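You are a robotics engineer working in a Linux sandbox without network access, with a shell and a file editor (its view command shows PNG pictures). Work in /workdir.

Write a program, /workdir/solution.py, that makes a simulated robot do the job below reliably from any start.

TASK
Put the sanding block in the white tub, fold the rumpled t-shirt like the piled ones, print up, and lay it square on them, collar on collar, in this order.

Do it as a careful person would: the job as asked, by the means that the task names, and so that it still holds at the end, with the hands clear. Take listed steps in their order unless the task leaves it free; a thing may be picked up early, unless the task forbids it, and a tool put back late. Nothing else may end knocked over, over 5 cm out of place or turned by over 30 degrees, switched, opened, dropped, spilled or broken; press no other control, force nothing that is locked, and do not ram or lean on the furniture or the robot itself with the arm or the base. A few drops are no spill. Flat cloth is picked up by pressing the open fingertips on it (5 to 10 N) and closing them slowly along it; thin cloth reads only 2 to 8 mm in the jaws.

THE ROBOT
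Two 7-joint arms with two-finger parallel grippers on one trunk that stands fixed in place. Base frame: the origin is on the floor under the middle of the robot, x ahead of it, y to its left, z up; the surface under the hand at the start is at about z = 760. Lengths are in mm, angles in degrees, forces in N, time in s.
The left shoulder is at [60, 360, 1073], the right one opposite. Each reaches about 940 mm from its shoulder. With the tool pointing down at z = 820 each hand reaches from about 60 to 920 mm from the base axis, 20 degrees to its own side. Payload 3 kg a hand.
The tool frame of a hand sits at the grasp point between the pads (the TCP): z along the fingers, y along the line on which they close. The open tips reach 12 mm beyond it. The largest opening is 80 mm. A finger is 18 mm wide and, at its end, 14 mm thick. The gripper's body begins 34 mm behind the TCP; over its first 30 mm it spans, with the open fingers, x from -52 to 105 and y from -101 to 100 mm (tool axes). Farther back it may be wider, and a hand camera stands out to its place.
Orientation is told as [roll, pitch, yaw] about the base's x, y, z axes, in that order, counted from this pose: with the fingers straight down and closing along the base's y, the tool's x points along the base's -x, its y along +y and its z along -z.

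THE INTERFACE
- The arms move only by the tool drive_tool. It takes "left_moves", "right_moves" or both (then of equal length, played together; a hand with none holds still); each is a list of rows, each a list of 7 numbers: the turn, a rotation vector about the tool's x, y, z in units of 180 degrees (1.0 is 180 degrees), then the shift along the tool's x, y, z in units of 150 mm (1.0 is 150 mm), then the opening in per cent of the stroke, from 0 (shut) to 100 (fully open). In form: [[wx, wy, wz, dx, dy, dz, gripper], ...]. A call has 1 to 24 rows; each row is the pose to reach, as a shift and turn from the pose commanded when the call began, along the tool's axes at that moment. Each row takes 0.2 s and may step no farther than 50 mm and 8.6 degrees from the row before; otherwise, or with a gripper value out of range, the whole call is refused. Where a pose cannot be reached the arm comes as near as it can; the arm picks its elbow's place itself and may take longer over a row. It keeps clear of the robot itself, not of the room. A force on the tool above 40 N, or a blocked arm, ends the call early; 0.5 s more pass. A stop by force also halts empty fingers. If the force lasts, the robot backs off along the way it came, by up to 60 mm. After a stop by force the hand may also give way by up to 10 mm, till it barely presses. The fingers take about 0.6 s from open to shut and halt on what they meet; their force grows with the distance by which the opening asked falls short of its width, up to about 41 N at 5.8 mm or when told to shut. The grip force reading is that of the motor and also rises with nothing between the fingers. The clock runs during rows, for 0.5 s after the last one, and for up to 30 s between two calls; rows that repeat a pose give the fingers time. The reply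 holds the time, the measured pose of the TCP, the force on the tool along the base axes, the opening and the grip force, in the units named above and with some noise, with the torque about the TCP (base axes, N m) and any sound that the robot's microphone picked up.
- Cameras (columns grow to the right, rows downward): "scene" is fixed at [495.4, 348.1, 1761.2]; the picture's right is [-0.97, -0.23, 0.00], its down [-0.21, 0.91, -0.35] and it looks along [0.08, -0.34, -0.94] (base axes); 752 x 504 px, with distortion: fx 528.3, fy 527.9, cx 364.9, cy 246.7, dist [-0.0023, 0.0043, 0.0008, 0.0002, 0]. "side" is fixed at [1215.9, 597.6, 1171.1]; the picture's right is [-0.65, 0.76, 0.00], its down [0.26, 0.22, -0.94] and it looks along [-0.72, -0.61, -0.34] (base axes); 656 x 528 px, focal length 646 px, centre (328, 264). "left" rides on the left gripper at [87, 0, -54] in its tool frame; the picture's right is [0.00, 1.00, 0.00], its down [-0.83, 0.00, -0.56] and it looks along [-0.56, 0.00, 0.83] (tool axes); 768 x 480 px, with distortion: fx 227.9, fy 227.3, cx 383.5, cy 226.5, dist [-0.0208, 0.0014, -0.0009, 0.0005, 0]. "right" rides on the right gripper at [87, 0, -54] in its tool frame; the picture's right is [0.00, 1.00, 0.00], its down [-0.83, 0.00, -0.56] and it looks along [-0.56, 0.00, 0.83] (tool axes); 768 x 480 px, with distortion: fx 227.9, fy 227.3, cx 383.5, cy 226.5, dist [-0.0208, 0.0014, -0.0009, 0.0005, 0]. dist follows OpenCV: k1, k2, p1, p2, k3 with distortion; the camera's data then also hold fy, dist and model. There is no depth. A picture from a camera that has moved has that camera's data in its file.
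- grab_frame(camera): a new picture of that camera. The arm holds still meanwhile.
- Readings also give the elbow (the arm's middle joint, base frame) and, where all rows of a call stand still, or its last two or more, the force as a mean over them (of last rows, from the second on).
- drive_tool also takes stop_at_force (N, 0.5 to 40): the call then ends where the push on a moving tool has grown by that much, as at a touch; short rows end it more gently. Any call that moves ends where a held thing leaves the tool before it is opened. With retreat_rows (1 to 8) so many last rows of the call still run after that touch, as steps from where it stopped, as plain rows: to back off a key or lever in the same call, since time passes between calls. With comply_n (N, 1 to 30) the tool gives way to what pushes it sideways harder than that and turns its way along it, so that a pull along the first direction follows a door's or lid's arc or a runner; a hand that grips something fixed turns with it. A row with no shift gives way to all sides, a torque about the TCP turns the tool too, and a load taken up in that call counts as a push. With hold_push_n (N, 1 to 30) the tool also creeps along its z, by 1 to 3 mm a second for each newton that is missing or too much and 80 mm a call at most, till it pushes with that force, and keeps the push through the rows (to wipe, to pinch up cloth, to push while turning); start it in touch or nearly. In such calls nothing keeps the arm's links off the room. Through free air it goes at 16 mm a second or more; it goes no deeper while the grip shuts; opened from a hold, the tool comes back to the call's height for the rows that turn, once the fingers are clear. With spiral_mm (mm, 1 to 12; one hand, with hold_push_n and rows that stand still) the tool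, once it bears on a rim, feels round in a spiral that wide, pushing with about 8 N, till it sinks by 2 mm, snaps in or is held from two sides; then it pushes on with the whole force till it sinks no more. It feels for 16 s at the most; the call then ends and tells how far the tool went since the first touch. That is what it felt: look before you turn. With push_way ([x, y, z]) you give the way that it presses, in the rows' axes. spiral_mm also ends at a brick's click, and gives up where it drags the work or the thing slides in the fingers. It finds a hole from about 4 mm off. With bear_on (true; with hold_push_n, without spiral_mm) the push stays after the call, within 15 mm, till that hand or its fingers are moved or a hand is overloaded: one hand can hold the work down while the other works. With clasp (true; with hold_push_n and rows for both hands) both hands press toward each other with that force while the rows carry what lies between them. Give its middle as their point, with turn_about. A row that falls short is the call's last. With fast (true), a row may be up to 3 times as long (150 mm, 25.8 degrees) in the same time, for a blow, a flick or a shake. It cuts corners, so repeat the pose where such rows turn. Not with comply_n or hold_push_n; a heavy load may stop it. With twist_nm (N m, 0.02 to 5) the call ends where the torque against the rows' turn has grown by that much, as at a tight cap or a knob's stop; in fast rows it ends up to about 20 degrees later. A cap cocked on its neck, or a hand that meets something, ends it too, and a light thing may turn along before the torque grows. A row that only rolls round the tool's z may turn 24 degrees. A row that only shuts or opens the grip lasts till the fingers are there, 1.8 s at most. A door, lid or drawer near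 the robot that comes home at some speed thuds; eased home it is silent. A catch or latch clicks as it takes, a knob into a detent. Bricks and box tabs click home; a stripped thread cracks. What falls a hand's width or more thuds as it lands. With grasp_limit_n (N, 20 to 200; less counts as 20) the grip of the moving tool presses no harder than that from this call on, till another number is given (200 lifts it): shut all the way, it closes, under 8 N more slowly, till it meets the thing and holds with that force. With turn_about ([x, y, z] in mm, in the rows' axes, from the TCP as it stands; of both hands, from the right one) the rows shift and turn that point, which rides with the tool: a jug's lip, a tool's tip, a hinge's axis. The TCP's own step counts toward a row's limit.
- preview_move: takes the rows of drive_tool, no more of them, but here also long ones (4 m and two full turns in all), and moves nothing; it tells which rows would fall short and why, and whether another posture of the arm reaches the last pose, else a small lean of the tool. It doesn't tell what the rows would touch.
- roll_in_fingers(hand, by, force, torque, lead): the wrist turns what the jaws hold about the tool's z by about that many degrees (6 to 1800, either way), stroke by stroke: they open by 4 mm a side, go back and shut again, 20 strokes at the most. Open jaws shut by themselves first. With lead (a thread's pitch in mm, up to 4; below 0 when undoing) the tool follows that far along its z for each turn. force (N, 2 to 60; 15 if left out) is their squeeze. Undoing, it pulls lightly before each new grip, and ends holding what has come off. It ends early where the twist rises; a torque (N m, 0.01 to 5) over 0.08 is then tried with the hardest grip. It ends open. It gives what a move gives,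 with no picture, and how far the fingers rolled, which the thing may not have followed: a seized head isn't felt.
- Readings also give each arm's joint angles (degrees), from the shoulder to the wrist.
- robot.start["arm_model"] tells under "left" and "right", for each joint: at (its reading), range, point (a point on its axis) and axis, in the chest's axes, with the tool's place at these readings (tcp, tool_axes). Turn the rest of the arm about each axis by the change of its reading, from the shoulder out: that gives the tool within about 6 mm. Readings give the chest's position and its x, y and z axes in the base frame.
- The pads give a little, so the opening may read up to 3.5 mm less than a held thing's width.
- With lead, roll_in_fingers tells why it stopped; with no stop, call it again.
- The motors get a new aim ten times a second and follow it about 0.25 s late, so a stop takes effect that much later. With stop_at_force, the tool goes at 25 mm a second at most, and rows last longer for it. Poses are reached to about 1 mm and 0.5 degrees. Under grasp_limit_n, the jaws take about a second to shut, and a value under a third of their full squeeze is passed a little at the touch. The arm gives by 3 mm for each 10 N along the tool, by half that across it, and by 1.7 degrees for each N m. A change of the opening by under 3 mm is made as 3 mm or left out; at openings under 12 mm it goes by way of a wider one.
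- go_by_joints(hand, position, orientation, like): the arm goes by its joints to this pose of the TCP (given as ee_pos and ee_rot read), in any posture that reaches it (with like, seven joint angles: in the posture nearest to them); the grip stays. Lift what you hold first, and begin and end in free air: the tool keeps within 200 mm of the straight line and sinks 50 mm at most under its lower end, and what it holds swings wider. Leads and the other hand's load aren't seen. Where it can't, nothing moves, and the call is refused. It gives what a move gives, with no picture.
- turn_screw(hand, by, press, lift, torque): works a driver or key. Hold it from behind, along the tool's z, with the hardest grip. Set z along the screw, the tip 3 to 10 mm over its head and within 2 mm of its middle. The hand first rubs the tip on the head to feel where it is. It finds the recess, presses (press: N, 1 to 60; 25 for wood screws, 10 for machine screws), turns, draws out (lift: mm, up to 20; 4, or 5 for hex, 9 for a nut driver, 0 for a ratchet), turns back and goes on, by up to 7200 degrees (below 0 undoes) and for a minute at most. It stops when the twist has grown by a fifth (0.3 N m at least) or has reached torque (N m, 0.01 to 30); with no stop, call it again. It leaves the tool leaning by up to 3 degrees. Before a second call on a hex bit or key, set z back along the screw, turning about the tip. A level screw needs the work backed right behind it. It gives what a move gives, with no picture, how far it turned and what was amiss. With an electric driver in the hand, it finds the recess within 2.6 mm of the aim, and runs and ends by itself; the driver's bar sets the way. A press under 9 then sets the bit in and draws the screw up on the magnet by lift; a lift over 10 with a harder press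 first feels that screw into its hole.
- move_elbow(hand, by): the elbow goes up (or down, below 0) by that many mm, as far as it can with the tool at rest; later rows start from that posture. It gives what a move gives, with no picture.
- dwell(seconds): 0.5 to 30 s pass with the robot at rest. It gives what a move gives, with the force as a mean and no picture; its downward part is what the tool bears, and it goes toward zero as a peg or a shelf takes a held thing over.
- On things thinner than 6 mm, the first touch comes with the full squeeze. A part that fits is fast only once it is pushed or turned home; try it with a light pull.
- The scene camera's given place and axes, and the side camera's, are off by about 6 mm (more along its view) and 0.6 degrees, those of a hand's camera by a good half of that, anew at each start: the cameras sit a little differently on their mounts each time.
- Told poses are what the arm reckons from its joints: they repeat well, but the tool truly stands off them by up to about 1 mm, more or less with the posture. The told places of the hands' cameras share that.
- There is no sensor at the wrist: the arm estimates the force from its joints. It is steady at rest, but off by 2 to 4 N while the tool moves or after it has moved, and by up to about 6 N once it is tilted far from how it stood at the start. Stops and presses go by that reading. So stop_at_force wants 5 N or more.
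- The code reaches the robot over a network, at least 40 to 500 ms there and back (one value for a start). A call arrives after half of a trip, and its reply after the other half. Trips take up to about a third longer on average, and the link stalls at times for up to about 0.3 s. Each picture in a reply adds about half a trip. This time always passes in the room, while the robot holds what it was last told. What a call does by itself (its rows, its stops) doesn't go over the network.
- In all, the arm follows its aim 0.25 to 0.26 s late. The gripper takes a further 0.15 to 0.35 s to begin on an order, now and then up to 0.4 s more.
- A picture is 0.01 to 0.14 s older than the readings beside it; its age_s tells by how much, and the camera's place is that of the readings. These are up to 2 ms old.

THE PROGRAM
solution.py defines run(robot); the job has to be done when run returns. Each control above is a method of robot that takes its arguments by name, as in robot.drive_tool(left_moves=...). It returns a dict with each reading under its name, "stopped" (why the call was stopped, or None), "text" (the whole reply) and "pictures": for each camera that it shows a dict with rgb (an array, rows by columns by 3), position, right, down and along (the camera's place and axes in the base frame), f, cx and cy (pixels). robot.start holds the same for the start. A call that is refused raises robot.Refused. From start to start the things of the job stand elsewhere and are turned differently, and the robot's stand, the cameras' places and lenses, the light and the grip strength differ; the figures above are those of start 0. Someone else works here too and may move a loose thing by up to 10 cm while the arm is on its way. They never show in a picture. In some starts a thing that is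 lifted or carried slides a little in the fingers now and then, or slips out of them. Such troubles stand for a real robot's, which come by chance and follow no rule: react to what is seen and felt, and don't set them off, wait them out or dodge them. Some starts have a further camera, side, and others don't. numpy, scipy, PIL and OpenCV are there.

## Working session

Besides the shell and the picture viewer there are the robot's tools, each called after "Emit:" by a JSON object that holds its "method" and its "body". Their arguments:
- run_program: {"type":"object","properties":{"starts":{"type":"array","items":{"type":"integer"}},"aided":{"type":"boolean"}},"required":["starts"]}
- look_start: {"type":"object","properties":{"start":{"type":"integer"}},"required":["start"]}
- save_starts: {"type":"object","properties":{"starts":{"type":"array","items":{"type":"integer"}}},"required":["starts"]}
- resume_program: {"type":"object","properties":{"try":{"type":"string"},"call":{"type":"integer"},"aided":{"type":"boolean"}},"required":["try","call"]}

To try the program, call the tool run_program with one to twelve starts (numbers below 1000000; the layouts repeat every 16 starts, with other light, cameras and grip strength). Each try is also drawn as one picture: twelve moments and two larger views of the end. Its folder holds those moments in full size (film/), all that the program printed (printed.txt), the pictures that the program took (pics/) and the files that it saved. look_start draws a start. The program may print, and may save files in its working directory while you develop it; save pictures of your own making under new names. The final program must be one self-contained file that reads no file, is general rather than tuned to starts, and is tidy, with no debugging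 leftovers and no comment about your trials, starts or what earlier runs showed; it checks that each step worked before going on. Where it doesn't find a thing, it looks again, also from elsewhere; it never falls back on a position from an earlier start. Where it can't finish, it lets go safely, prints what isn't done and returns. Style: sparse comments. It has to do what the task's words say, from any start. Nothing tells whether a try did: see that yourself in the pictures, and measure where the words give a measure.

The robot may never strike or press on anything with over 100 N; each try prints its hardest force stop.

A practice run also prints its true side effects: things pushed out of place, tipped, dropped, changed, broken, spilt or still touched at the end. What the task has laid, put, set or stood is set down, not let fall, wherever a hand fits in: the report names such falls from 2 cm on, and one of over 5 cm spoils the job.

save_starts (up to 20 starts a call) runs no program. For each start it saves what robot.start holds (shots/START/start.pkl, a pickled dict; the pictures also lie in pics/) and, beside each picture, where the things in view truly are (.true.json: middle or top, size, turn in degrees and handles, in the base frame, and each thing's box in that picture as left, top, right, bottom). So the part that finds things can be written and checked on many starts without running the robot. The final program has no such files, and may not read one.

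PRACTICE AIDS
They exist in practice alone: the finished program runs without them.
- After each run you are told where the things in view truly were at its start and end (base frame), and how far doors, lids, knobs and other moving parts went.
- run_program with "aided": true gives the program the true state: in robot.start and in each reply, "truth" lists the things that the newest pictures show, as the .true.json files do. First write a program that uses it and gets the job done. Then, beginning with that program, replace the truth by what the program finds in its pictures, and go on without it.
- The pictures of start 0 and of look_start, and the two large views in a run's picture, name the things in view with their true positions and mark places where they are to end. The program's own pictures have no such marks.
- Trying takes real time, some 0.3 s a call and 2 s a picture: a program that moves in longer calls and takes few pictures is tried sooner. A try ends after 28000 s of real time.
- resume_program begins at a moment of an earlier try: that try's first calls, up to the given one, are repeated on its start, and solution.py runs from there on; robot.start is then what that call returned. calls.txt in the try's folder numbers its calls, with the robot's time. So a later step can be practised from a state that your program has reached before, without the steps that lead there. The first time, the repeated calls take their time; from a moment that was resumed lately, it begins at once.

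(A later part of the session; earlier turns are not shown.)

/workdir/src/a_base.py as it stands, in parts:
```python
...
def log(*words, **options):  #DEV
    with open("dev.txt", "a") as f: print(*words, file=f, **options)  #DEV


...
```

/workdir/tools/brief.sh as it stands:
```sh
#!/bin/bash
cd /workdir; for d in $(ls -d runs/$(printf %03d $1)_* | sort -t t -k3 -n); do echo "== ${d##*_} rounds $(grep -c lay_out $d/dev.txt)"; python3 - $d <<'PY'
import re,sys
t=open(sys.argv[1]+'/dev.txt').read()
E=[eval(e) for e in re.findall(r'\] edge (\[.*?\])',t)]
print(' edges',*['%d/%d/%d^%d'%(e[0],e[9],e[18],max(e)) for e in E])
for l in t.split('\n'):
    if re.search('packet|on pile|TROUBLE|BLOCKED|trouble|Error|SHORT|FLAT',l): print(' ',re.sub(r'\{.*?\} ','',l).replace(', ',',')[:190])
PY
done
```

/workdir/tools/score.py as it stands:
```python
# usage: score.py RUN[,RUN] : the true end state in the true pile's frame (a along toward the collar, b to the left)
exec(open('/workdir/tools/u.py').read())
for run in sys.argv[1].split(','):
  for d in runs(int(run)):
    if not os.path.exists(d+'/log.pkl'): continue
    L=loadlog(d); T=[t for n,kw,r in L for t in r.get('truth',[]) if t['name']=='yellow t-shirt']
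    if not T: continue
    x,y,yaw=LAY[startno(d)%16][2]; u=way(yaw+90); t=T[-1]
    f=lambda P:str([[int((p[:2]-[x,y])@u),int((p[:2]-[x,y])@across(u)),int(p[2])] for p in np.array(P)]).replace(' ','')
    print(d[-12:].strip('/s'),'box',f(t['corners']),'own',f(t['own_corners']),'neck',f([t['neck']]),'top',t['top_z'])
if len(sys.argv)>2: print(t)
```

```bash
cd /workdir; cat > tools/seq.sh <<'E'
#!/bin/bash
cd /workdir; for d in $(ls -d runs/$(printf %03d $1)_* | sort -t t -k3 -n); do python3 - $d <<'PY'
import re,sys
t=open(sys.argv[1]+'/dev.txt').read(); out=[]
for l in t.split('\n'):
    m=re.search(r'lay_out (None None|\[\[.*\]\] (-?\d+))(.*)',l)
    if m:
        c=re.search(r'hemcost (\S+)',l); out.append('(%s%s%s)'%(c.group(1) if c else '-',' @'+m.group(2) if m.group(2) else '',m.group(3).rstrip().replace('  ',' ')))
    m=re.search(r'did (\w+)',l)
    if m: out.append({'spread':'S','hang_by_hem':'H','hang_by_side':'SIDE','drag':'D'}[m.group(1)])
    m=re.search(r'(trouble:|TROUBLE|BLOCKED) (.*)',l)
    if m: out.append('<'+m.group(2)[:60]+'>')
print(sys.argv[1].split('_')[1],*out, 'LEANT' if b'leant on' in open(sys.argv[1]+'/log.pkl','rb').read() else '')
PY
done
E
chmod +x tools/seq.sh; tools/seq.sh 57; python3 tools/score.py 057
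```

```text
start0 (4.7) S (4.7) S (3.8) S (3.6) S (4.5) S (5.5) S (3.9) S (3.3) S (4.8) S (4.6) S (1.9 @76) H (3.3) S (3.5) S (1.0 @5) H (0.7 @0 up) SIDE (1.8 @82) H <the shirt could not be spread out> 
start3 (3.2) S (2.8 @47) H (3.5) S (5.8) S (1.7 @-261 up) H (0.9 @6) H (0.9 @-1) S (1.0 @-6) H (1.1 @0 FLAT) 
start5 (2.7 @-3) H (2.2 @-96) H (1.0 @4) S (0.3 @-17) H (0.2 @-2) H (0.6 @0) S (1.1 @0) H (1.3 @-2) H (0.4 @1) S (-0.4 @-2) H (-0.5 @0 FLAT) 
start7 (-) S (3.3) S (0.6 @12) H (-0.5 @1 FLAT) 
start9 (2.9 @-181) H (0.1 @-171) H (1.0 @2 up) SIDE (4.2) S (4.2) S (0.9 @5) H (1.2 @-2 up) SIDE (2.0 @83) H (1.1 @0) H (1.5 @2) S (1.1 @-2) H (0.9 @1) H (1.2 @-2) S (0.5 @6) H (0.2 @0) H (-0.2 @1) S <the shirt could not be spread out> 
start12 (6.1) S (2.6 @90) H (3.1) S (-0.1 @7) H (-1.0 @-1 FLAT) 
start15 (5.5) S (2.8 @-55) H (2.9 @-88 up) H (4.2) S (1.5 @-52) H (0.7 @-146) H (1.1 @-1 up) SIDE (2.0 @-3) H (1.1 @-2) H (2.6 @-11) S (2.3 @86) H (1.7 @-4) H (2.0 @-1) S (0.9 @-2) H (0.8 @1) H (0.8 @-3) S <the shirt could not be spread out> 
057_start0 box [[259,-639,772],[252,-354,771],[-75,-326,765],[-94,-662,769]] own [[259,-372,762],[263,-629,773],[-94,-611,775],[-49,-337,761]] neck [[-152,-524,762]] top 802.0
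057_start2 box [[243,-588,772],[244,-462,774],[-136,-393,762],[-153,-581,768]] own [[219,-499,777],[244,-537,792],[-79,-473,775],[-61,-386,769]] neck [[-159,-480,762]] top 796.0
057_start3 box [[100,73,811],[-89,95,826],[-103,-84,828],[92,-110,813]] own [[87,37,818],[55,-72,816],[-23,-107,780],[11,46,825]] neck [[108,-33,812]] top 844.0
057_start5 box [[92,-94,810],[97,98,820],[-112,86,828],[-115,-82,825]] own [[74,40,816],[61,-53,820],[37,-66,824],[20,101,817]] neck [[104,10,812]] top 839.0
057_start7 box [[105,-100,807],[98,93,816],[-106,88,823],[-110,-90,825]] own [[86,66,816],[54,-52,818],[35,-94,822],[22,-6,816]] neck [[117,-13,809]] top 843.0
057_start9 box [[257,-569,762],[255,-253,768],[-53,-223,767],[-82,-633,784]] own [[255,-253,768],[257,-569,762],[-96,-617,777],[-37,-227,761]] neck [[-129,-452,762]] top 790.0
057_start12 box [[101,-99,813],[97,77,820],[-97,81,832],[-109,-89,821]] own [[80,16,819],[75,-46,818],[-9,-38,820],[13,15,820]] neck [[108,-11,812]] top 845.0
057_start15 box [[266,-620,776],[264,-304,762],[-57,-279,777],[-61,-661,769]] own [[264,-304,762],[256,-618,762],[-18,-690,761],[-39,-293,761]] neck [[-116,-479,762]] top 792.0Traceback (most recent call last):
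  File "<stdin>", line 8, in <module>
KeyError: 'not'
```

```bash
cd /workdir && sed -i "s/m=re.search(r'did (\\\\w+)',l)/m=re.search(r'did (spread|hang_by_hem|hang_by_side|drag)',l)/" tools/seq.sh; python3 tools/lay.py 057 0 0 20; cp view/a.png view/b.png;  python3 tools/lay.py 057 9 0 20; cp view/a.png view/c.png; python3 tools/lay.py 057 15 0 20; grep -h -o "flat? len.*sh [0-9]*" runs/057_start{5,9,15}/dev.txt
```

```text
flat? len 365 skew 10 body 118..149 sh 39
flat? len 380 skew 6 body 130..162 sh 98
flat? len 382 skew 2 body 137..154 sh 126
flat? len 389 skew -1 body 142..158 sh 160
flat? len 399 skew -1 body 144..157 sh 160
flat? len 419 skew -0 body 149..158 sh 180
flat? len 406 skew 2 body 139..157 sh 139
flat? len 406 skew 2 body 134..157 sh 144
flat? len 406 skew -4 body 151..160 sh 168
flat? len 392 skew 3 body 142..164 sh 145
flat? len 397 skew -9 body 138..175 sh 138
flat? len 408 skew -4 body 146..166 sh 165
flat? len 394 skew 6 body 125..232 sh 113
flat? len 392 skew -14 body 152..200 sh 46
flat? len 394 skew -13 body 156..219 sh 52
flat? len 410 skew 2 body 133..168 sh 165
flat? len 425 skew 7 body 144..156 sh 162
flat? len 398 skew 3 body 154..200 sh 153
flat? len 393 skew 5 body 149..196 sh 146
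```

View /workdir/view/b.png

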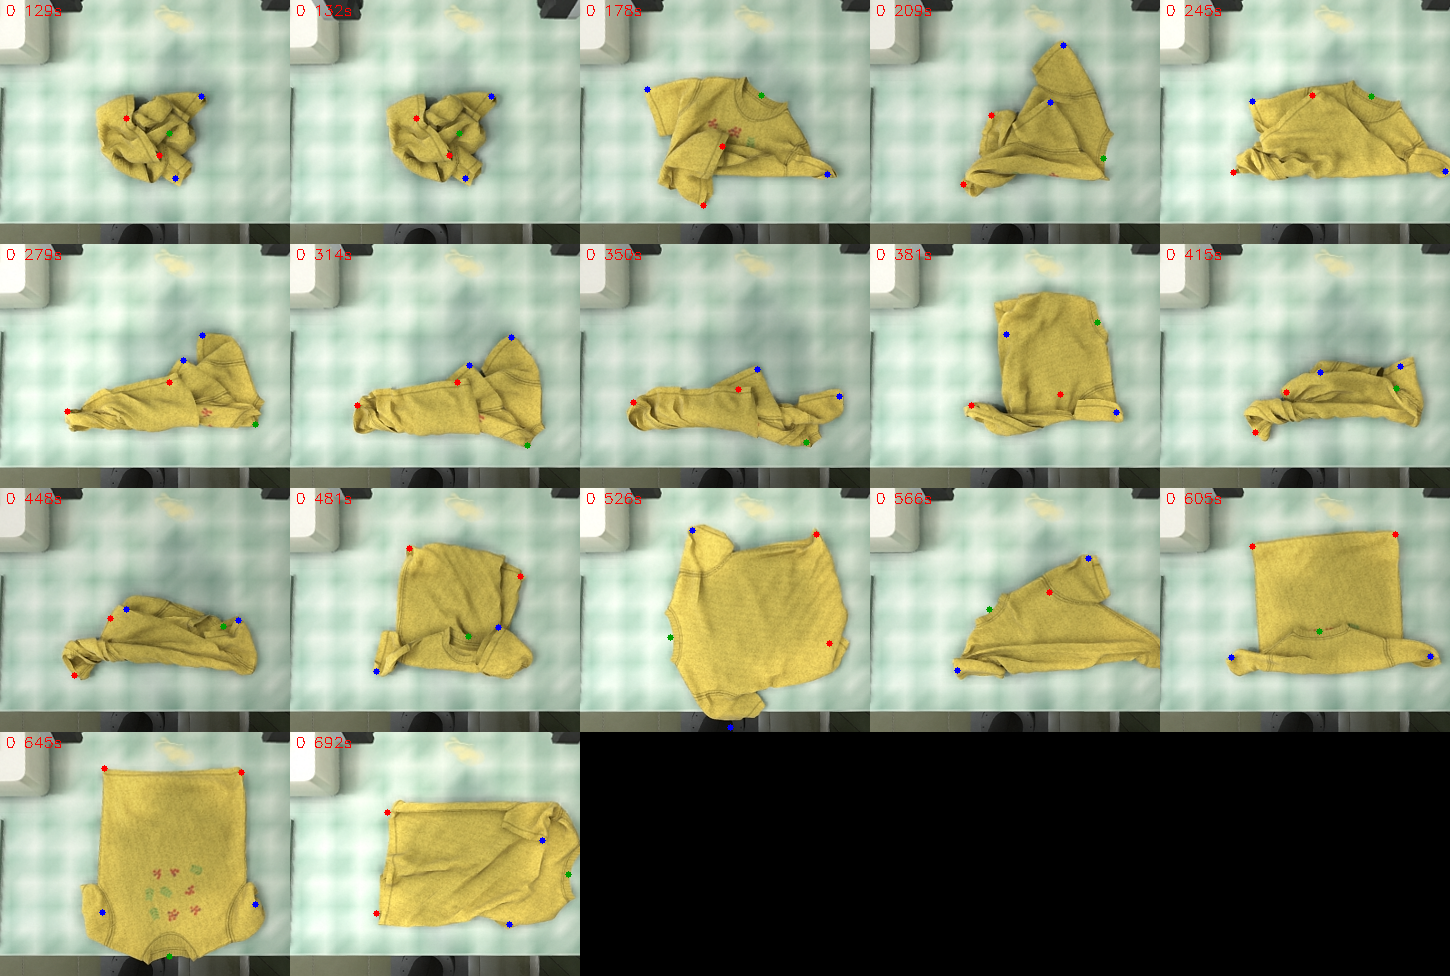

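View /workdir/view/c.png

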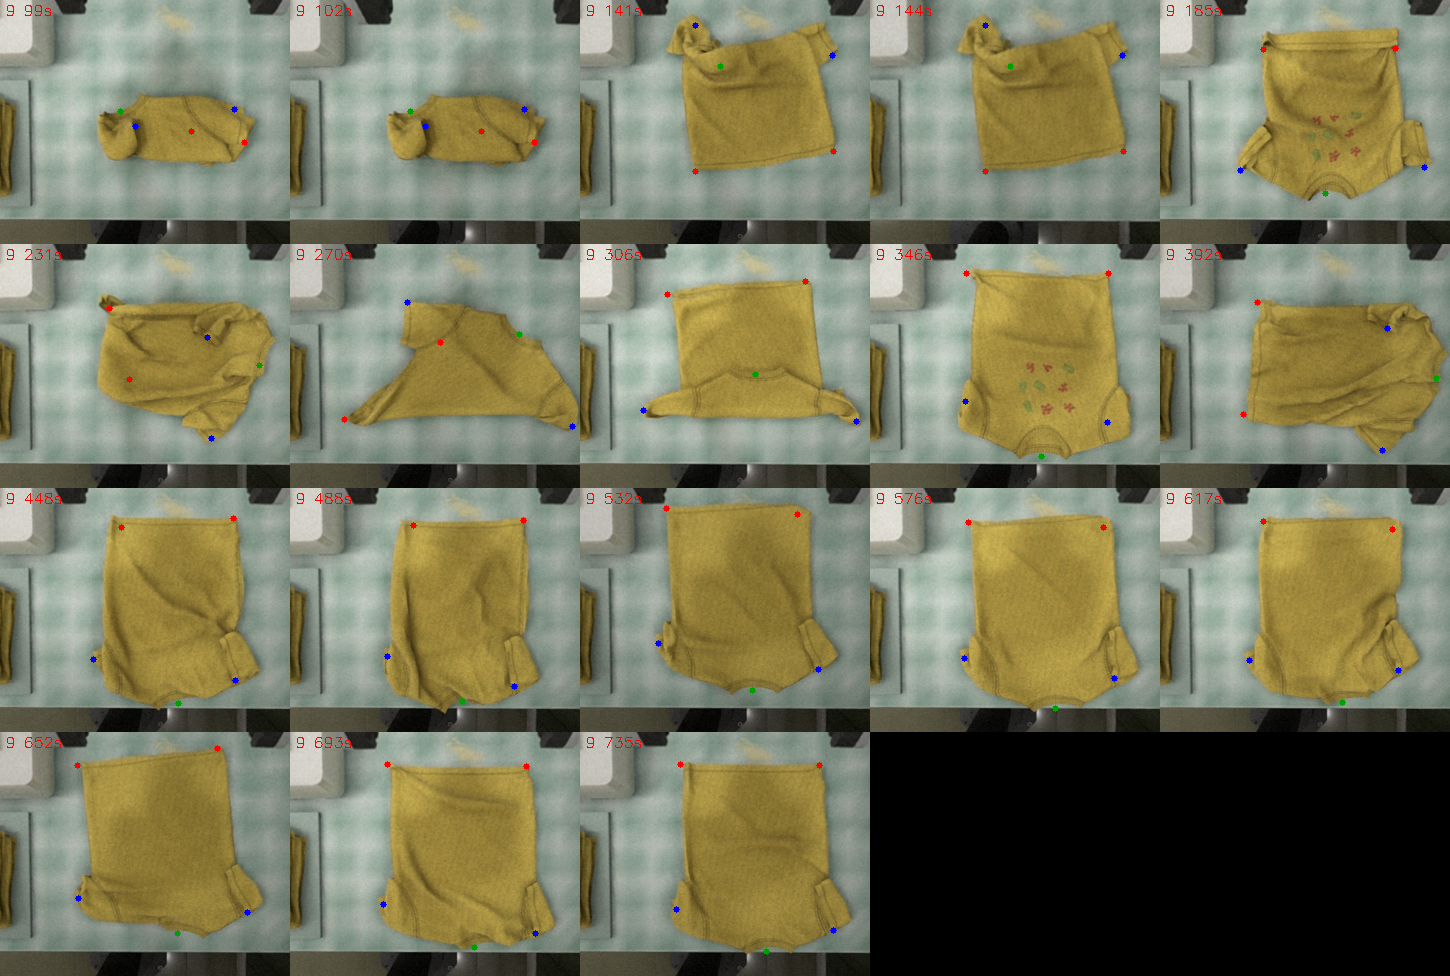

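View /workdir/view/a.png

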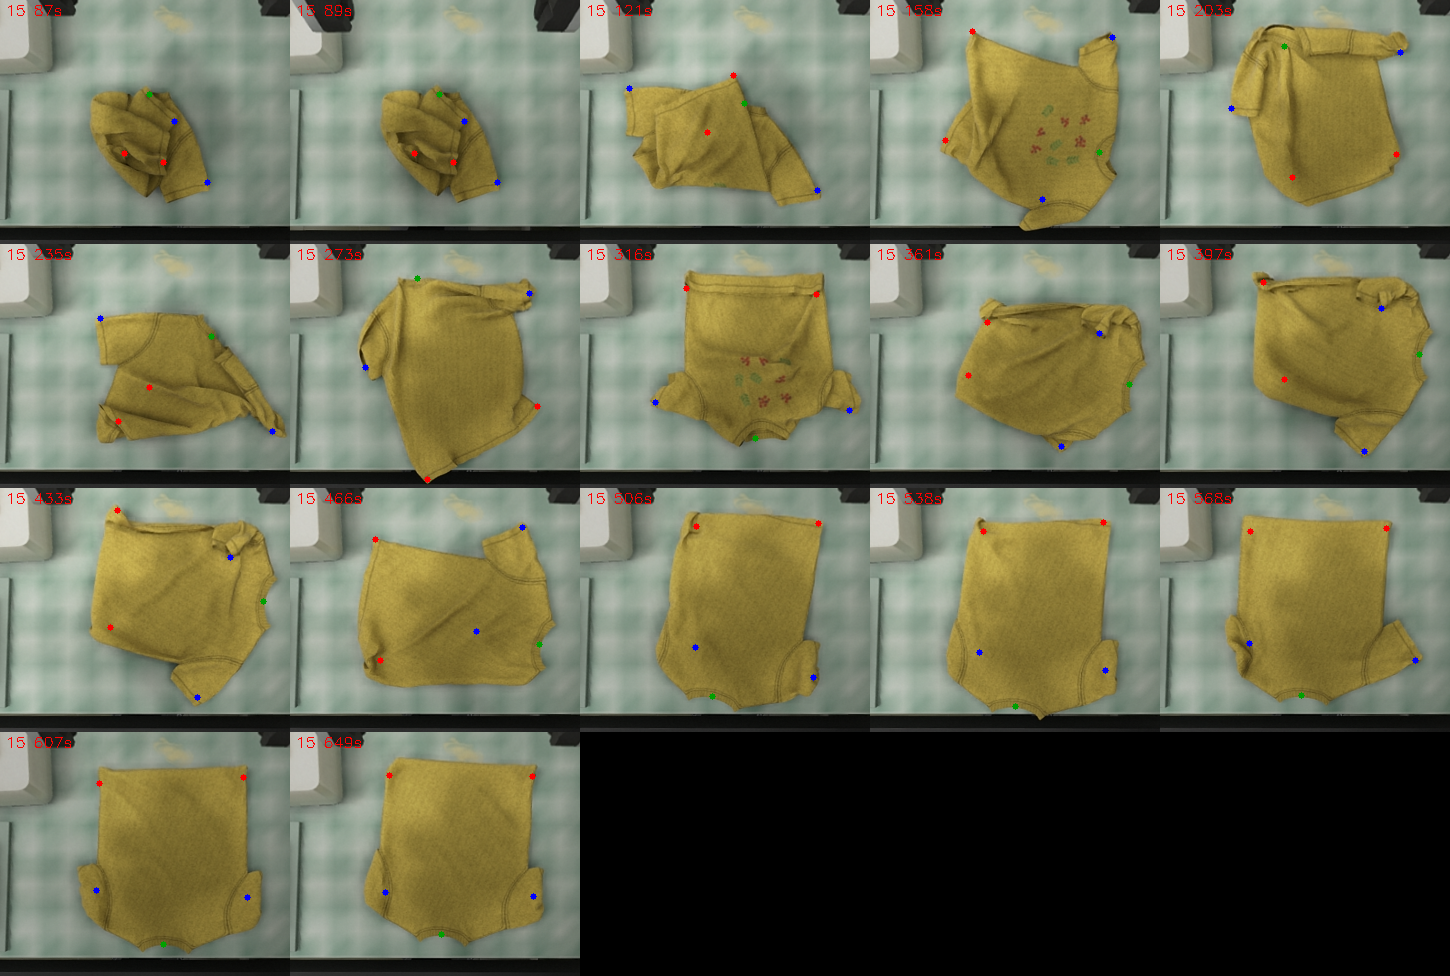

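```bash
cd /workdir && tools/brief.sh 57 | grep -A7 -E "start(2|3) " | cut -c1-200; grep -E "edge|pinched|shift" runs/057_start2/dev.txt | tail -14 | cut -c1-200; python3 tools/lay.py 057 2,3 4 99; python3 - <<'E'
import cv2
a=cv2.imread('/workdir/view/a.png'); cv2.imwrite('/workdir/view/b.png',a)
E
python3 tools/fin.py 057
```

```text
== start2 rounds 7
 edges 152/158/157^245 76/86/111^111 146/159/119^182 52/92/99^113
  SHORT [[394.0,-186.0,1160.0,0.0,0.0,0.0,0.0]] ['left hand out of reach,approached as far as the arm can: row 18 (row 18: the arm would meet the other arm; short by 20.0 mm and 0.0 degrees)']
  hemcost 1.5 flat? len 424 skew 4 body 148..161 sh 179 [314] lay_out [[624,-262],[618,28]] 1  FLAT
  TROUBLE a side did not fold straight
== start3 rounds 9
 edges 147/150/142^176 84/98/99^116 152/157/119^202 95/94/96^97
  hemcost 1.1 flat? len 420 skew -5 body 146..164 sh 167 [509] lay_out [[719,-315],[722,-28]] 0  FLAT
  [625] packet 193 213 [[92,93,97,98,100,100,101,102],[90,93,100,109,108,101,96,96]]
  match 0.98 [697] on pile [-22,-16,-6] 116 [86,90,90,89,90,91,92,92,91,94]
  match 0.99 [703] on pile [-20,-12,-9] 118 [113,112,112,111,108,107,109,102,93,91]
== start5 rounds 11
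 edges 153/158/154^186 81/98/102^102 145/150/142^182 71/86/92^102
{l 34>0} [216] shift [0, 0] [0, 0]
[225] pinched l[340,78,775,23,-1,0] w3.5 r[336,-303,778,-19,4,11] w3.8
w0.03 w0.02 [250] shift [4, 0] [3, 0]
[259] pinched l[580,32,777,55,0,0] w4.2 r[624,-251,776,-6,0,0] w4.4
w0.02 w0.02 [283] shift [3, 0] [1, 0]
[292] pinched l[608,13,777,-1,0,0] w4.7 r[599,-258,775,-2,0,0] w3.8
[314] edge [152, 157, 160, 159, 158, 159, 158, 158, 157, 158, 157, 200, 211, 224, 242, 245, 225, 190, 157, 114] [424, 0]
w0.03 w0.03 [322] shift [1, -1] [1, -1]
[330] pinched l[299,-336,776,-2,0,0] w3.3 r[592,-257,776,-2,0,0] w3.2
[344] edge [76, 77, 78, 81, 82, 85, 85, 84, 85, 86, 85, 86, 86, 88, 96, 103, 108, 111, 111, 102] [419, -4]
[344] edge [146, 151, 152, 153, 155, 156, 157, 157, 158, 159, 163, 181, 180, 178, 180, 182, 181, 168, 119, 84] [419, -4]
{r 24>0} w0.03 w0.03 [352] shift [3, 0] [3, -1]
[361] pinched l[606,16,777,-3,0,0] w7.0 r[291,61,777,-3,0,0] w3.0
[374] edge [52, 59, 64, 68, 73, 76, 79, 84, 89, 92, 94, 98, 106, 113, 113, 106, 101, 100, 99, 82] [414, 5]
```

View /workdir/view/b.png

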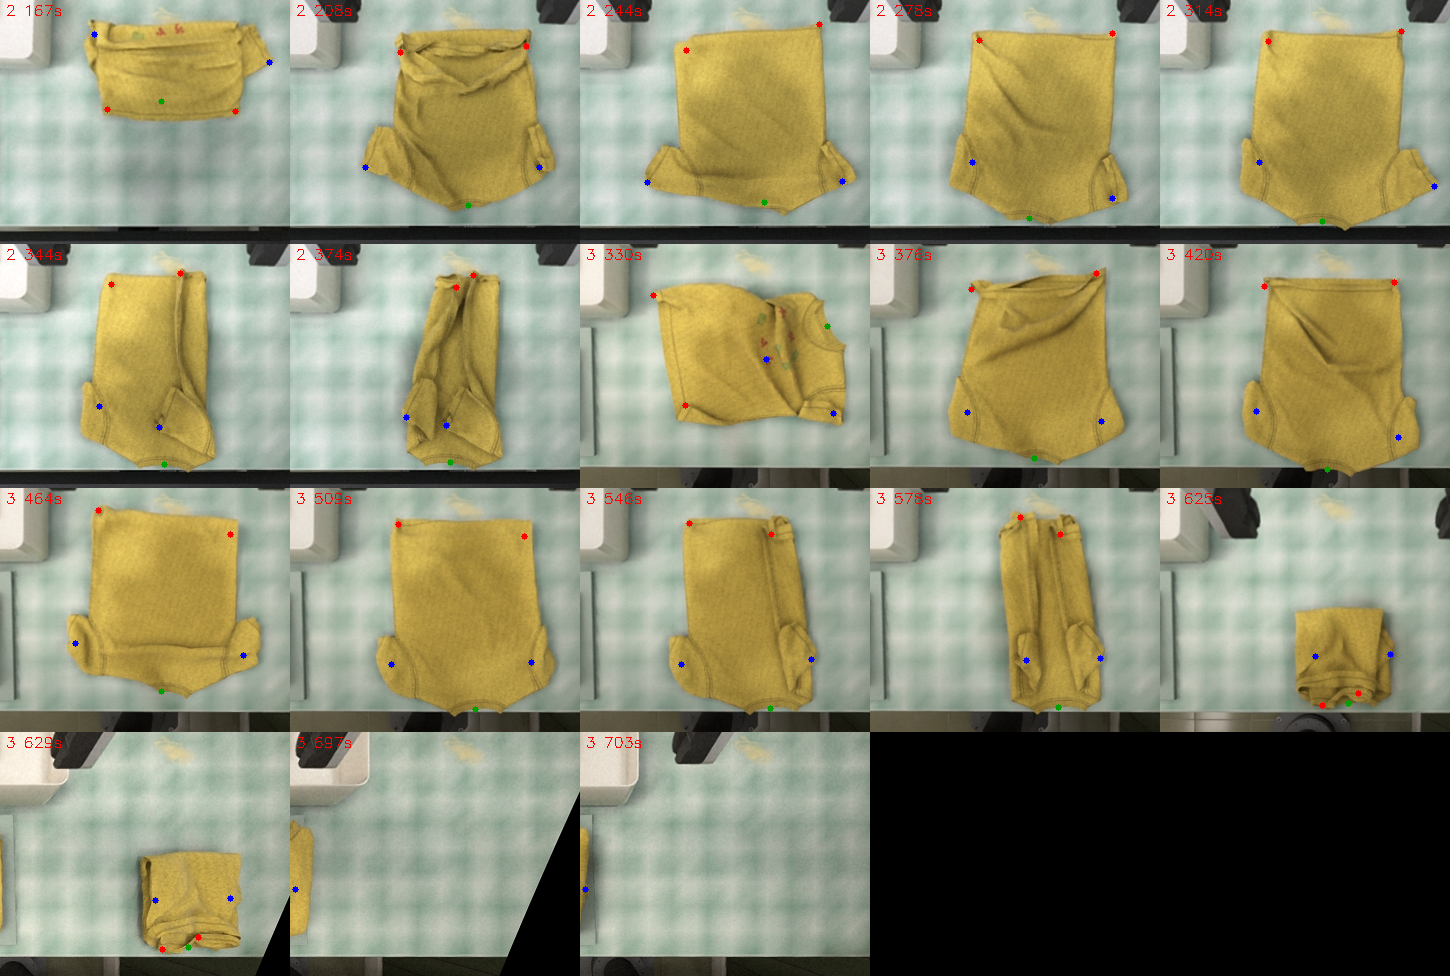

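View /workdir/view/a.png

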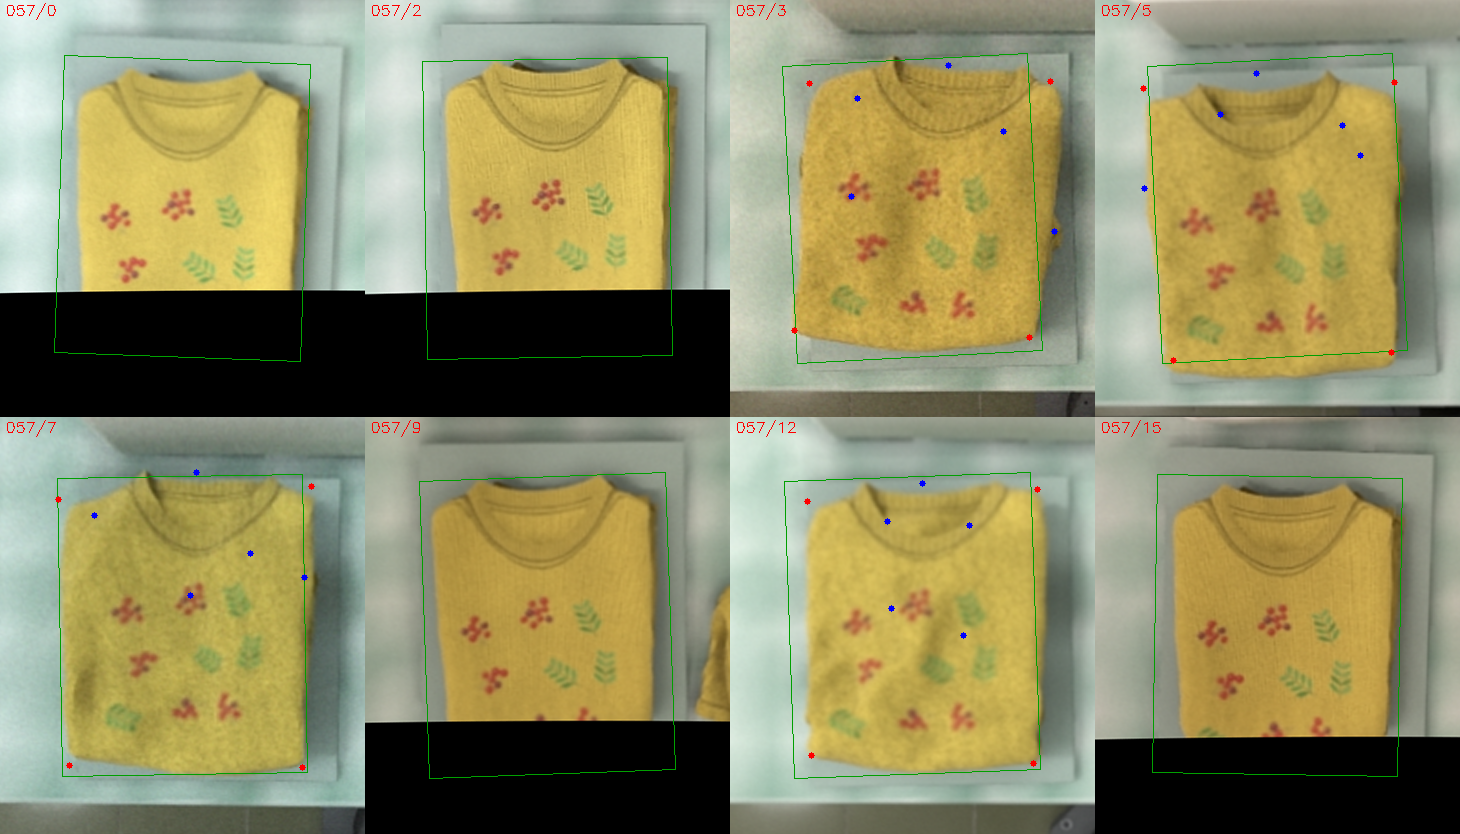

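```bash
cd /workdir; ls; ls src tools; wc -l src/*.py; cat tools/mk.sh; cat tools/dev.py; cat tools/run_full.py
```

```text
__pycache__
dev
pics
runs
shots
solution.py
src
start0
tools
view
src:
a_base.py
b_vis.py
c_arm.py
c_plan.py
d_job.py

tools:
brief.sh
calls.py
dev.py
dv.sh
ed.py
fake.py
fin.py
flat.py
kin.py
lay.py
lo.sh
mk.sh
ov.py
plan_all.py
pside.py
run_full.py
run_stack.py
run_stress.py
score.py
sd.py
seq.sh
sheet.py
show.py
show2.py
sides.py
t.py
tr.py
u.py
  204 src/a_base.py
  380 src/b_vis.py
   78 src/c_arm.py
  175 src/c_plan.py
  604 src/d_job.py
 1441 total
#!/bin/bash
cd /workdir; cat src/[a-y]_*.py tools/dev.py - > solution.py; python3 -m py_compile solution.py


def dev_job(robot, n):
    LAY={0:((901,-226),(816,253,-90),(519,337,-92)),1:((851,-176),(741,289,-89),(466,380,-90)),2:((751,-176),(663,292,-92),(369,390,-89)),3:((851,-226),(745,255,-90),(467,303,-87)),4:((901,-226),(795,255,-90),(515,327,-85)),5:((751,-276),(650,198,-88),(369,226,-87)),6:((751,-276),(660,198,-87),(369,170,-87)),7:((851,-176),(745,305,-90),(469,358,-89)),8:((751,-176),(654,299,-90),(361,336,-89)),9:((851,-276),(758,199,-89),(473,224,-88)),10:((751,-176),(647,288,-90),(373,357,-90)),11:((851,-276),(745,205,-90),(464,281,-91)),12:((951,-176),(853,301,-91),(563,344,-88)),13:((951,-176),(845,305,-90),(567,382,-87)),14:((951,-176),(845,298,-88),(568,312,-90)),15:((751,-176),(646,295,-87),(364,362,-91))}
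    d,t,p=LAY[n%16]
    job=Job(robot)
    job.room=Room((d[0]-548,d[1]-342,d[0]),(np.array(t[:2],float),t[2]),(np.array(p[:2],float)-[11,3],p[2]+90),job.arms.linkage)
    for h in HANDS:
        if job.arms.width(h)<12: job.arms.at[h][6]=0
    return job

def side(robot):
    try: robot.grab_frame(camera="side")
    except Exception: pass

def tshirt(job):
    for t in job.arms.last.get("truth",[]):
        if t["name"]=="yellow t-shirt": log("TRUE", str({k:np.round(v).astype(int).tolist() for k,v in t.items() if k in("corners","own_corners","top_z","neck")}).replace(" ",""))


class Logged:
    def __init__(self, robot):
        import pickle
        self._r, self._log, self._p = robot, [], pickle
        self.start, self.Refused = robot.start, robot.Refused
        self._add("start", {}, robot.start)

    def _add(self, name, kw, reply):
        with open("log.pkl", "ab") as f:
            self._p.dump((name, kw, {k: v for k, v in reply.items() if k != "pictures"}), f)

    def __getattr__(self, name):
        def call(**kw):
            reply = getattr(self._r, name)(**kw)
            self._add(name, kw, reply)
            return reply
        return call


def guarded(body):
    def run(robot):
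        try:
            body(Logged(robot))
        except Exception as e:
            import traceback
            log(traceback.format_exc()); print("FAILED", repr(e)[:150])
    return run

SINGLE = STOP = LAX = False


def corners(job, frame, tag=""):
    for t in job.arms.last.get("truth", []):
        if t["name"] == "yellow t-shirt":
            P = np.array(t["own_corners"] + [t["neck"]])
            log(tag, str(np.column_stack([*frame.of(P[:, :2]), P[:, 2]]).round().astype(int).tolist()).replace(" ", ""), t["top_z"])

STOP = True; ROUNDS = 9

@guarded
def run(robot):
    job = Job(robot)
    view = job.survey()
    job.put_block(view)
    job.put_shirt(view)
    side(robot)
```

```bash
cd /workdir; cat src/a_base.py src/c_arm.py
```

```text
"""Put the sanding block in the tub, then fold the t-shirt and lay it on the pile.

Lengths are in mm and angles in degrees, in the base frame. The state of a hand is
[x, y, z, yaw, lean about x, lean about y, opening].
"""
import heapq
import itertools
from collections import namedtuple
from contextlib import suppress

import cv2
import numpy as np
from scipy.spatial.transform import Rotation

HANDS = ("left", "right")
SIDE = {"left": 1, "right": -1}
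SHOULDER = {h: np.array([60.0, 360.0 * SIDE[h], 1073.0]) for h in HANDS}
DOWN = np.diag([-1.0, 1.0, -1.0])

TABLE = 760.0
TIP = TABLE + 12  # height of the TCP when the fingertips touch the table
CRUISE = TABLE + 150

BLOCK = (85.0, 55.0, 29.0)
TUB = (300.0, 230.0, 80.0)
PILE = (205.0, 178.0, 51.0)
LEVEL = np.zeros(2)
ROUNDS = 24  # moves allowed for spreading the shirt out


def log(*words, **options):  #DEV
    with open("dev.txt", "a") as f: print(*words, file=f, **options)  #DEV


class Trouble(Exception):
    """A step did not go as planned; it may be tried again."""


class Blocked(Trouble):
    """A move was not begun because there is no room for it."""


def unit(v):
    return np.asarray(v, float) / max(np.linalg.norm(v), 1e-9)


def way(angle):
    return np.array([np.cos(np.radians(angle)), np.sin(np.radians(angle))])


def angle_of(v):
    return float(np.degrees(np.arctan2(v[1], v[0])))


def across(v):
    return np.array([-v[1], v[0]])


def wrap(angle, period=360.0):
    return (angle + period / 2) % period - period / 2


def gap(a, b):
    return float(np.linalg.norm(np.subtract(a, b)))


def state(xy, z, yaw, opening, lean=(0.0, 0.0)):
    return np.array([xy[0], xy[1], z, yaw, lean[0], lean[1], opening], float)


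def changed(s, xy=None, z=None, opening=None, up=0.0):
    s = s.copy()
    s[:2] = s[:2] if xy is None else xy
    s[2] = (s[2] if z is None else z) + up
    s[6] = s[6] if opening is None else opening
    return s


def leaning(direction, degrees):
    """The lean that swings the fingertips toward a horizontal direction."""
    return -across(unit(direction[:2])) * degrees


def axes(s):
    lean, yaw = (cv2.Rodrigues(np.radians(turn))[0] for turn in ([s[4], s[5], 0.0], [0.0, 0.0, s[3]]))
    return lean @ yaw @ DOWN


def rectangle(centre, yaw, length, width):
    u = way(yaw)
    signs = ((1, 1), (-1, 1), (-1, -1), (1, -1))
    return np.array([centre + a * length / 2 * u + b * width / 2 * across(u) for a, b in signs])


class Frame:
    """Places on a shirt: u runs from the origin against the heading, v across it to the left."""

    def __init__(self, origin, heading):
        self.origin, self.heading = origin, heading
        self.u, self.v = -way(heading), across(way(heading))

    def at(self, u, v):
        return self.origin + u * self.u + v * self.v

    def of(self, points):
        return (points - self.origin) @ self.u, (points - self.origin) @ self.v


def arch(a, b, rise, sway=(0.0, 0.0)):
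    """States that lead from a to b over an arch, with an extra lean at its top."""
    top = state((0, 0), rise, 0, 0, sway)
    return [changed(a + (b - a) * (1 - np.cos(t)) / 2 + top * np.sin(t), opening=0) for t in np.linspace(0, np.pi, 11)[1:]]


def cut(start, legs, step, repeat=True):
    """Cuts legs, each {hand: state}, into rows that are short enough."""
    now = {h: start[h] for leg in legs for h in leg}
    rows = []
    for leg in legs:
        goal = {**now, **leg}
        n = int(repeat or any(gap(goal[h], now[h]) > 2 for h in now))
        for h in now:
            d = goal[h] - now[h]
            turn = max(np.linalg.norm(d[3:6]), np.degrees(np.linalg.norm(cv2.Rodrigues(axes(now[h]).T @ axes(goal[h]))[0])))
            n = max(n, int(np.ceil(max(np.linalg.norm(d[:3]) / step, turn / 7.5))))
        for k in range(1, n + 1):
            rows.append({h: changed(now[h] + (goal[h] - now[h]) * k / n, opening=goal[h][6]) for h in now})
        now = goal
    return rows


class Arms:
    """Drives the hands through lists of states and keeps the latest readings."""

    def __init__(self, robot):
        self.robot = robot
        self.last = robot.start
        self.at = {h: state((0, 0), 0, 0, self.width(h)) for h in HANDS}
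        self.tint = {}
        self.linkage = {h: Linkage(robot.start, h) for h in HANDS}
        self.take(robot.start)

    def take(self, reply):
        self.last = reply
        for h in HANDS:
            turn = Rotation.from_euler("xyz", reply[h + "_ee_rot"], degrees=True)
            up = turn.apply([0.0, 0.0, 1.0])
            lean = across(unit(up[:2])) * np.degrees(np.arccos(np.clip(up[2], -1, 1)))
            rest = Rotation.from_rotvec([*lean, 0.0], degrees=True).inv() * turn
            old = self.at[h]
            yaw = old[3] + wrap(angle_of(rest.apply([1.0, 0.0, 0.0])) - old[3])
            self.at[h] = np.array([*reply[h + "_ee_pos"], yaw, *lean, old[6]])

    def width(self, h):
        return self.last[h + "_width"]

    def joints(self, h):
        return np.radians(self.last[h + "_joint angles"])

    def swivel(self, h, joints):
        """Swings an elbow toward the posture given, with the hand in place, if the robot finds a way."""
        with suppress(self.robot.Refused):
            self.take(self.robot.go_by_joints(hand=h, position=self.last[h + "_ee_pos"], orientation=self.last[h + "_ee_rot"],
                                              like=np.degrees(joints).tolist()))

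    def raise_elbow(self, h):
        with suppress(self.robot.Refused):
            self.take(self.robot.move_elbow(hand=h, by=300))

    def go(self, *legs, step=45.0, **options):
        """Returns why the robot stopped early, or None."""
        rows = cut(self.at, legs, step)
        while rows:
            part, moves = rows[:20], {}
            for h in part[0]:
                p, frame = self.at[h][:3], axes(self.at[h])
                moves[h + "_moves"] = [
                    [*(Rotation.from_matrix(frame.T @ axes(r[h])).as_rotvec() / np.pi).tolist(),
                     *(frame.T @ (r[h][:3] - p) / 150).tolist(), float(np.clip(r[h][6] / 0.8, 0, 100))]
                    for r in part]
            try:
                reply = self.robot.drive_tool(**moves, **options)
            except self.robot.Refused as refusal:
                return str(refusal)
            self.at.update(part[-1])
            self.take(reply)
            if reply["stopped"]:
                return reply["stopped"]
            if "hold_push_n" not in options and any(gap(self.at[h][:3], s[:3]) > 20 for h, s in part[-1].items()):
                log("SHORT", [s.round().tolist() for s in part[-1].values()], [l for l in reply["text"].split("\n") if "reach" in l])  #DEV
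                return "a hand fell short of its goal"
            rows = cut(self.at, rows[20:], step + 1)
        return None

    def move(self, *legs, **options):
        stopped = self.go(*legs, **options)
        if stopped:
            raise Trouble(f"a move was stopped: {stopped}")

    def look(self, h):
        picture = self.robot.grab_frame(camera=h)["pictures"][h]
        view = View(picture, self.at[h], self.width(h), self.tint.get(h))
        self.tint[h] = view.tint
        return view


# The arms' joints, followed the way the robot moves them, to foresee where elbows and forearms go.

RADII = np.array([145, 125] + [62] * 2 + [58] * 6 + [35] * 4 + [52] * 2 + [50] * 4 + [33] * 3)


class Linkage:
    def __init__(self, start, h):
        model, chest = start["arm_model"][h], np.array(start["chest position"])
        self.home = np.radians(model["at"])
        self.limits = np.radians(model["range"]).T
        self.axis = np.array([unit(a) for a in model["axis"]])
        self.point, self.tcp = np.array(model["point"]) + chest, np.array(model["tcp"]) + chest
        self.tool = Rotation.from_matrix(np.transpose(model["tool_axes"])).as_matrix()

    def pose(self, q):
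        """The TCP, the tool's axes, and each joint's axis and a point on it."""
        turn, shift, axis, point = np.eye(3), np.zeros(3), [], []
        for a, p, angle in zip(self.axis, self.point, q - self.home):
            axis.append(turn @ a)
            point.append(turn @ p + shift)
            turn = turn @ cv2.Rodrigues(a * angle)[0]
            shift = point[-1] - turn @ p
        return turn @ self.tcp + shift, turn @ self.tool, np.array(axis), np.array(point)

    def follow(self, q, s, free=1.0):
        """The joints after a short step to a state."""
        goal = axes(s)
        for _ in range(2):
            tcp, tool, axis, point = self.pose(q)
            jacobian = np.vstack([np.cross(axis, tcp - point).T / 1000, axis.T]) * free
            error = np.r_[(s[:3] - tcp) / 1000, cv2.Rodrigues(goal @ tool.T)[0][:, 0]]
            q = q + jacobian.T @ np.linalg.solve(jacobian @ jacobian.T + 1e-5 * np.eye(6), error)
        return q

    def posture(self, s, roll):
        """The joints for a state, with the elbow up and the upper arm rolled by that much."""
        q, first = self.home.copy(), state(self.tcp, self.tcp[2], 0, 0)
        for k in np.r_[np.linspace(0.1, 1, 10), 1]:
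            q[2] = self.home[2] + k * (np.radians(roll) - self.home[2])
            q = self.follow(q, first + k * (s - first), np.arange(7) != 2)
        return q

    def balls(self, q):
        """Centres of the balls, of the RADII, that cover the arm and its hand."""
        tcp, tool, axis, point = self.pose(q)
        shoulder, upper, elbow, wrist = point[[0, 2, 3, 4]]
        fore = axis[4] * np.sign(axis[4] @ (wrist - elbow))
        return np.array([shoulder, shoulder - [0, 0, 130]]
                        + [shoulder + (upper - shoulder) * t for t in (0.4, 0.7)]
                        + [elbow + axis[3] * d for d in (-58, 0, 58)]
                        + [wrist - fore * d for d in (320, 260, 210)]
                        + [wrist - fore * d + axis[5] * 80 for d in (200, 150, 100, 50)]
                        + [wrist + axis[5] * d for d in (0, 75)]
                        + [tcp - tool[:, 2] * d for d in (130, 180, 230, 260)]
                        + [tcp + tool @ p for p in ((0, 69, -80), (0, -69, -80), (75, 0, -72))])

    def track(self, q, states):
        """The joints at each of these states, from those at the first."""
        track = [q]
        for before, s in zip(states, states[1:]):
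            track.append(self.follow(track[-1], s) if gap(before, s) else track[-1])
        return np.array(track)

    def course(self, states, wall, present=None):
        """The posture in which to begin these states (None for the present one), and the balls along them."""
        options = []
        for roll in [None] * (present is not None) + [0, 10, -10, 22, -22, 40, -40]:
            track = self.track(present if roll is None else self.posture(states[0], roll), states)
            balls = np.array([self.balls(q) for q in track])
            beyond = np.degrees(np.maximum(self.limits[0] - track, track - self.limits[1])).max()
            faults = (np.degrees(np.abs(track)[:, 2].max()) - 28, 3 * (beyond + 4), 3 * (wall + 24 - (balls[..., 1] - RADII).min()))
            cost = np.maximum(faults, 0).sum() + 8 * (roll is not None)
            options.append((cost, None if roll is None else track[0], balls))
            if cost <= 8:
                break
        return min(options, key=lambda o: o[0])[1:]
```

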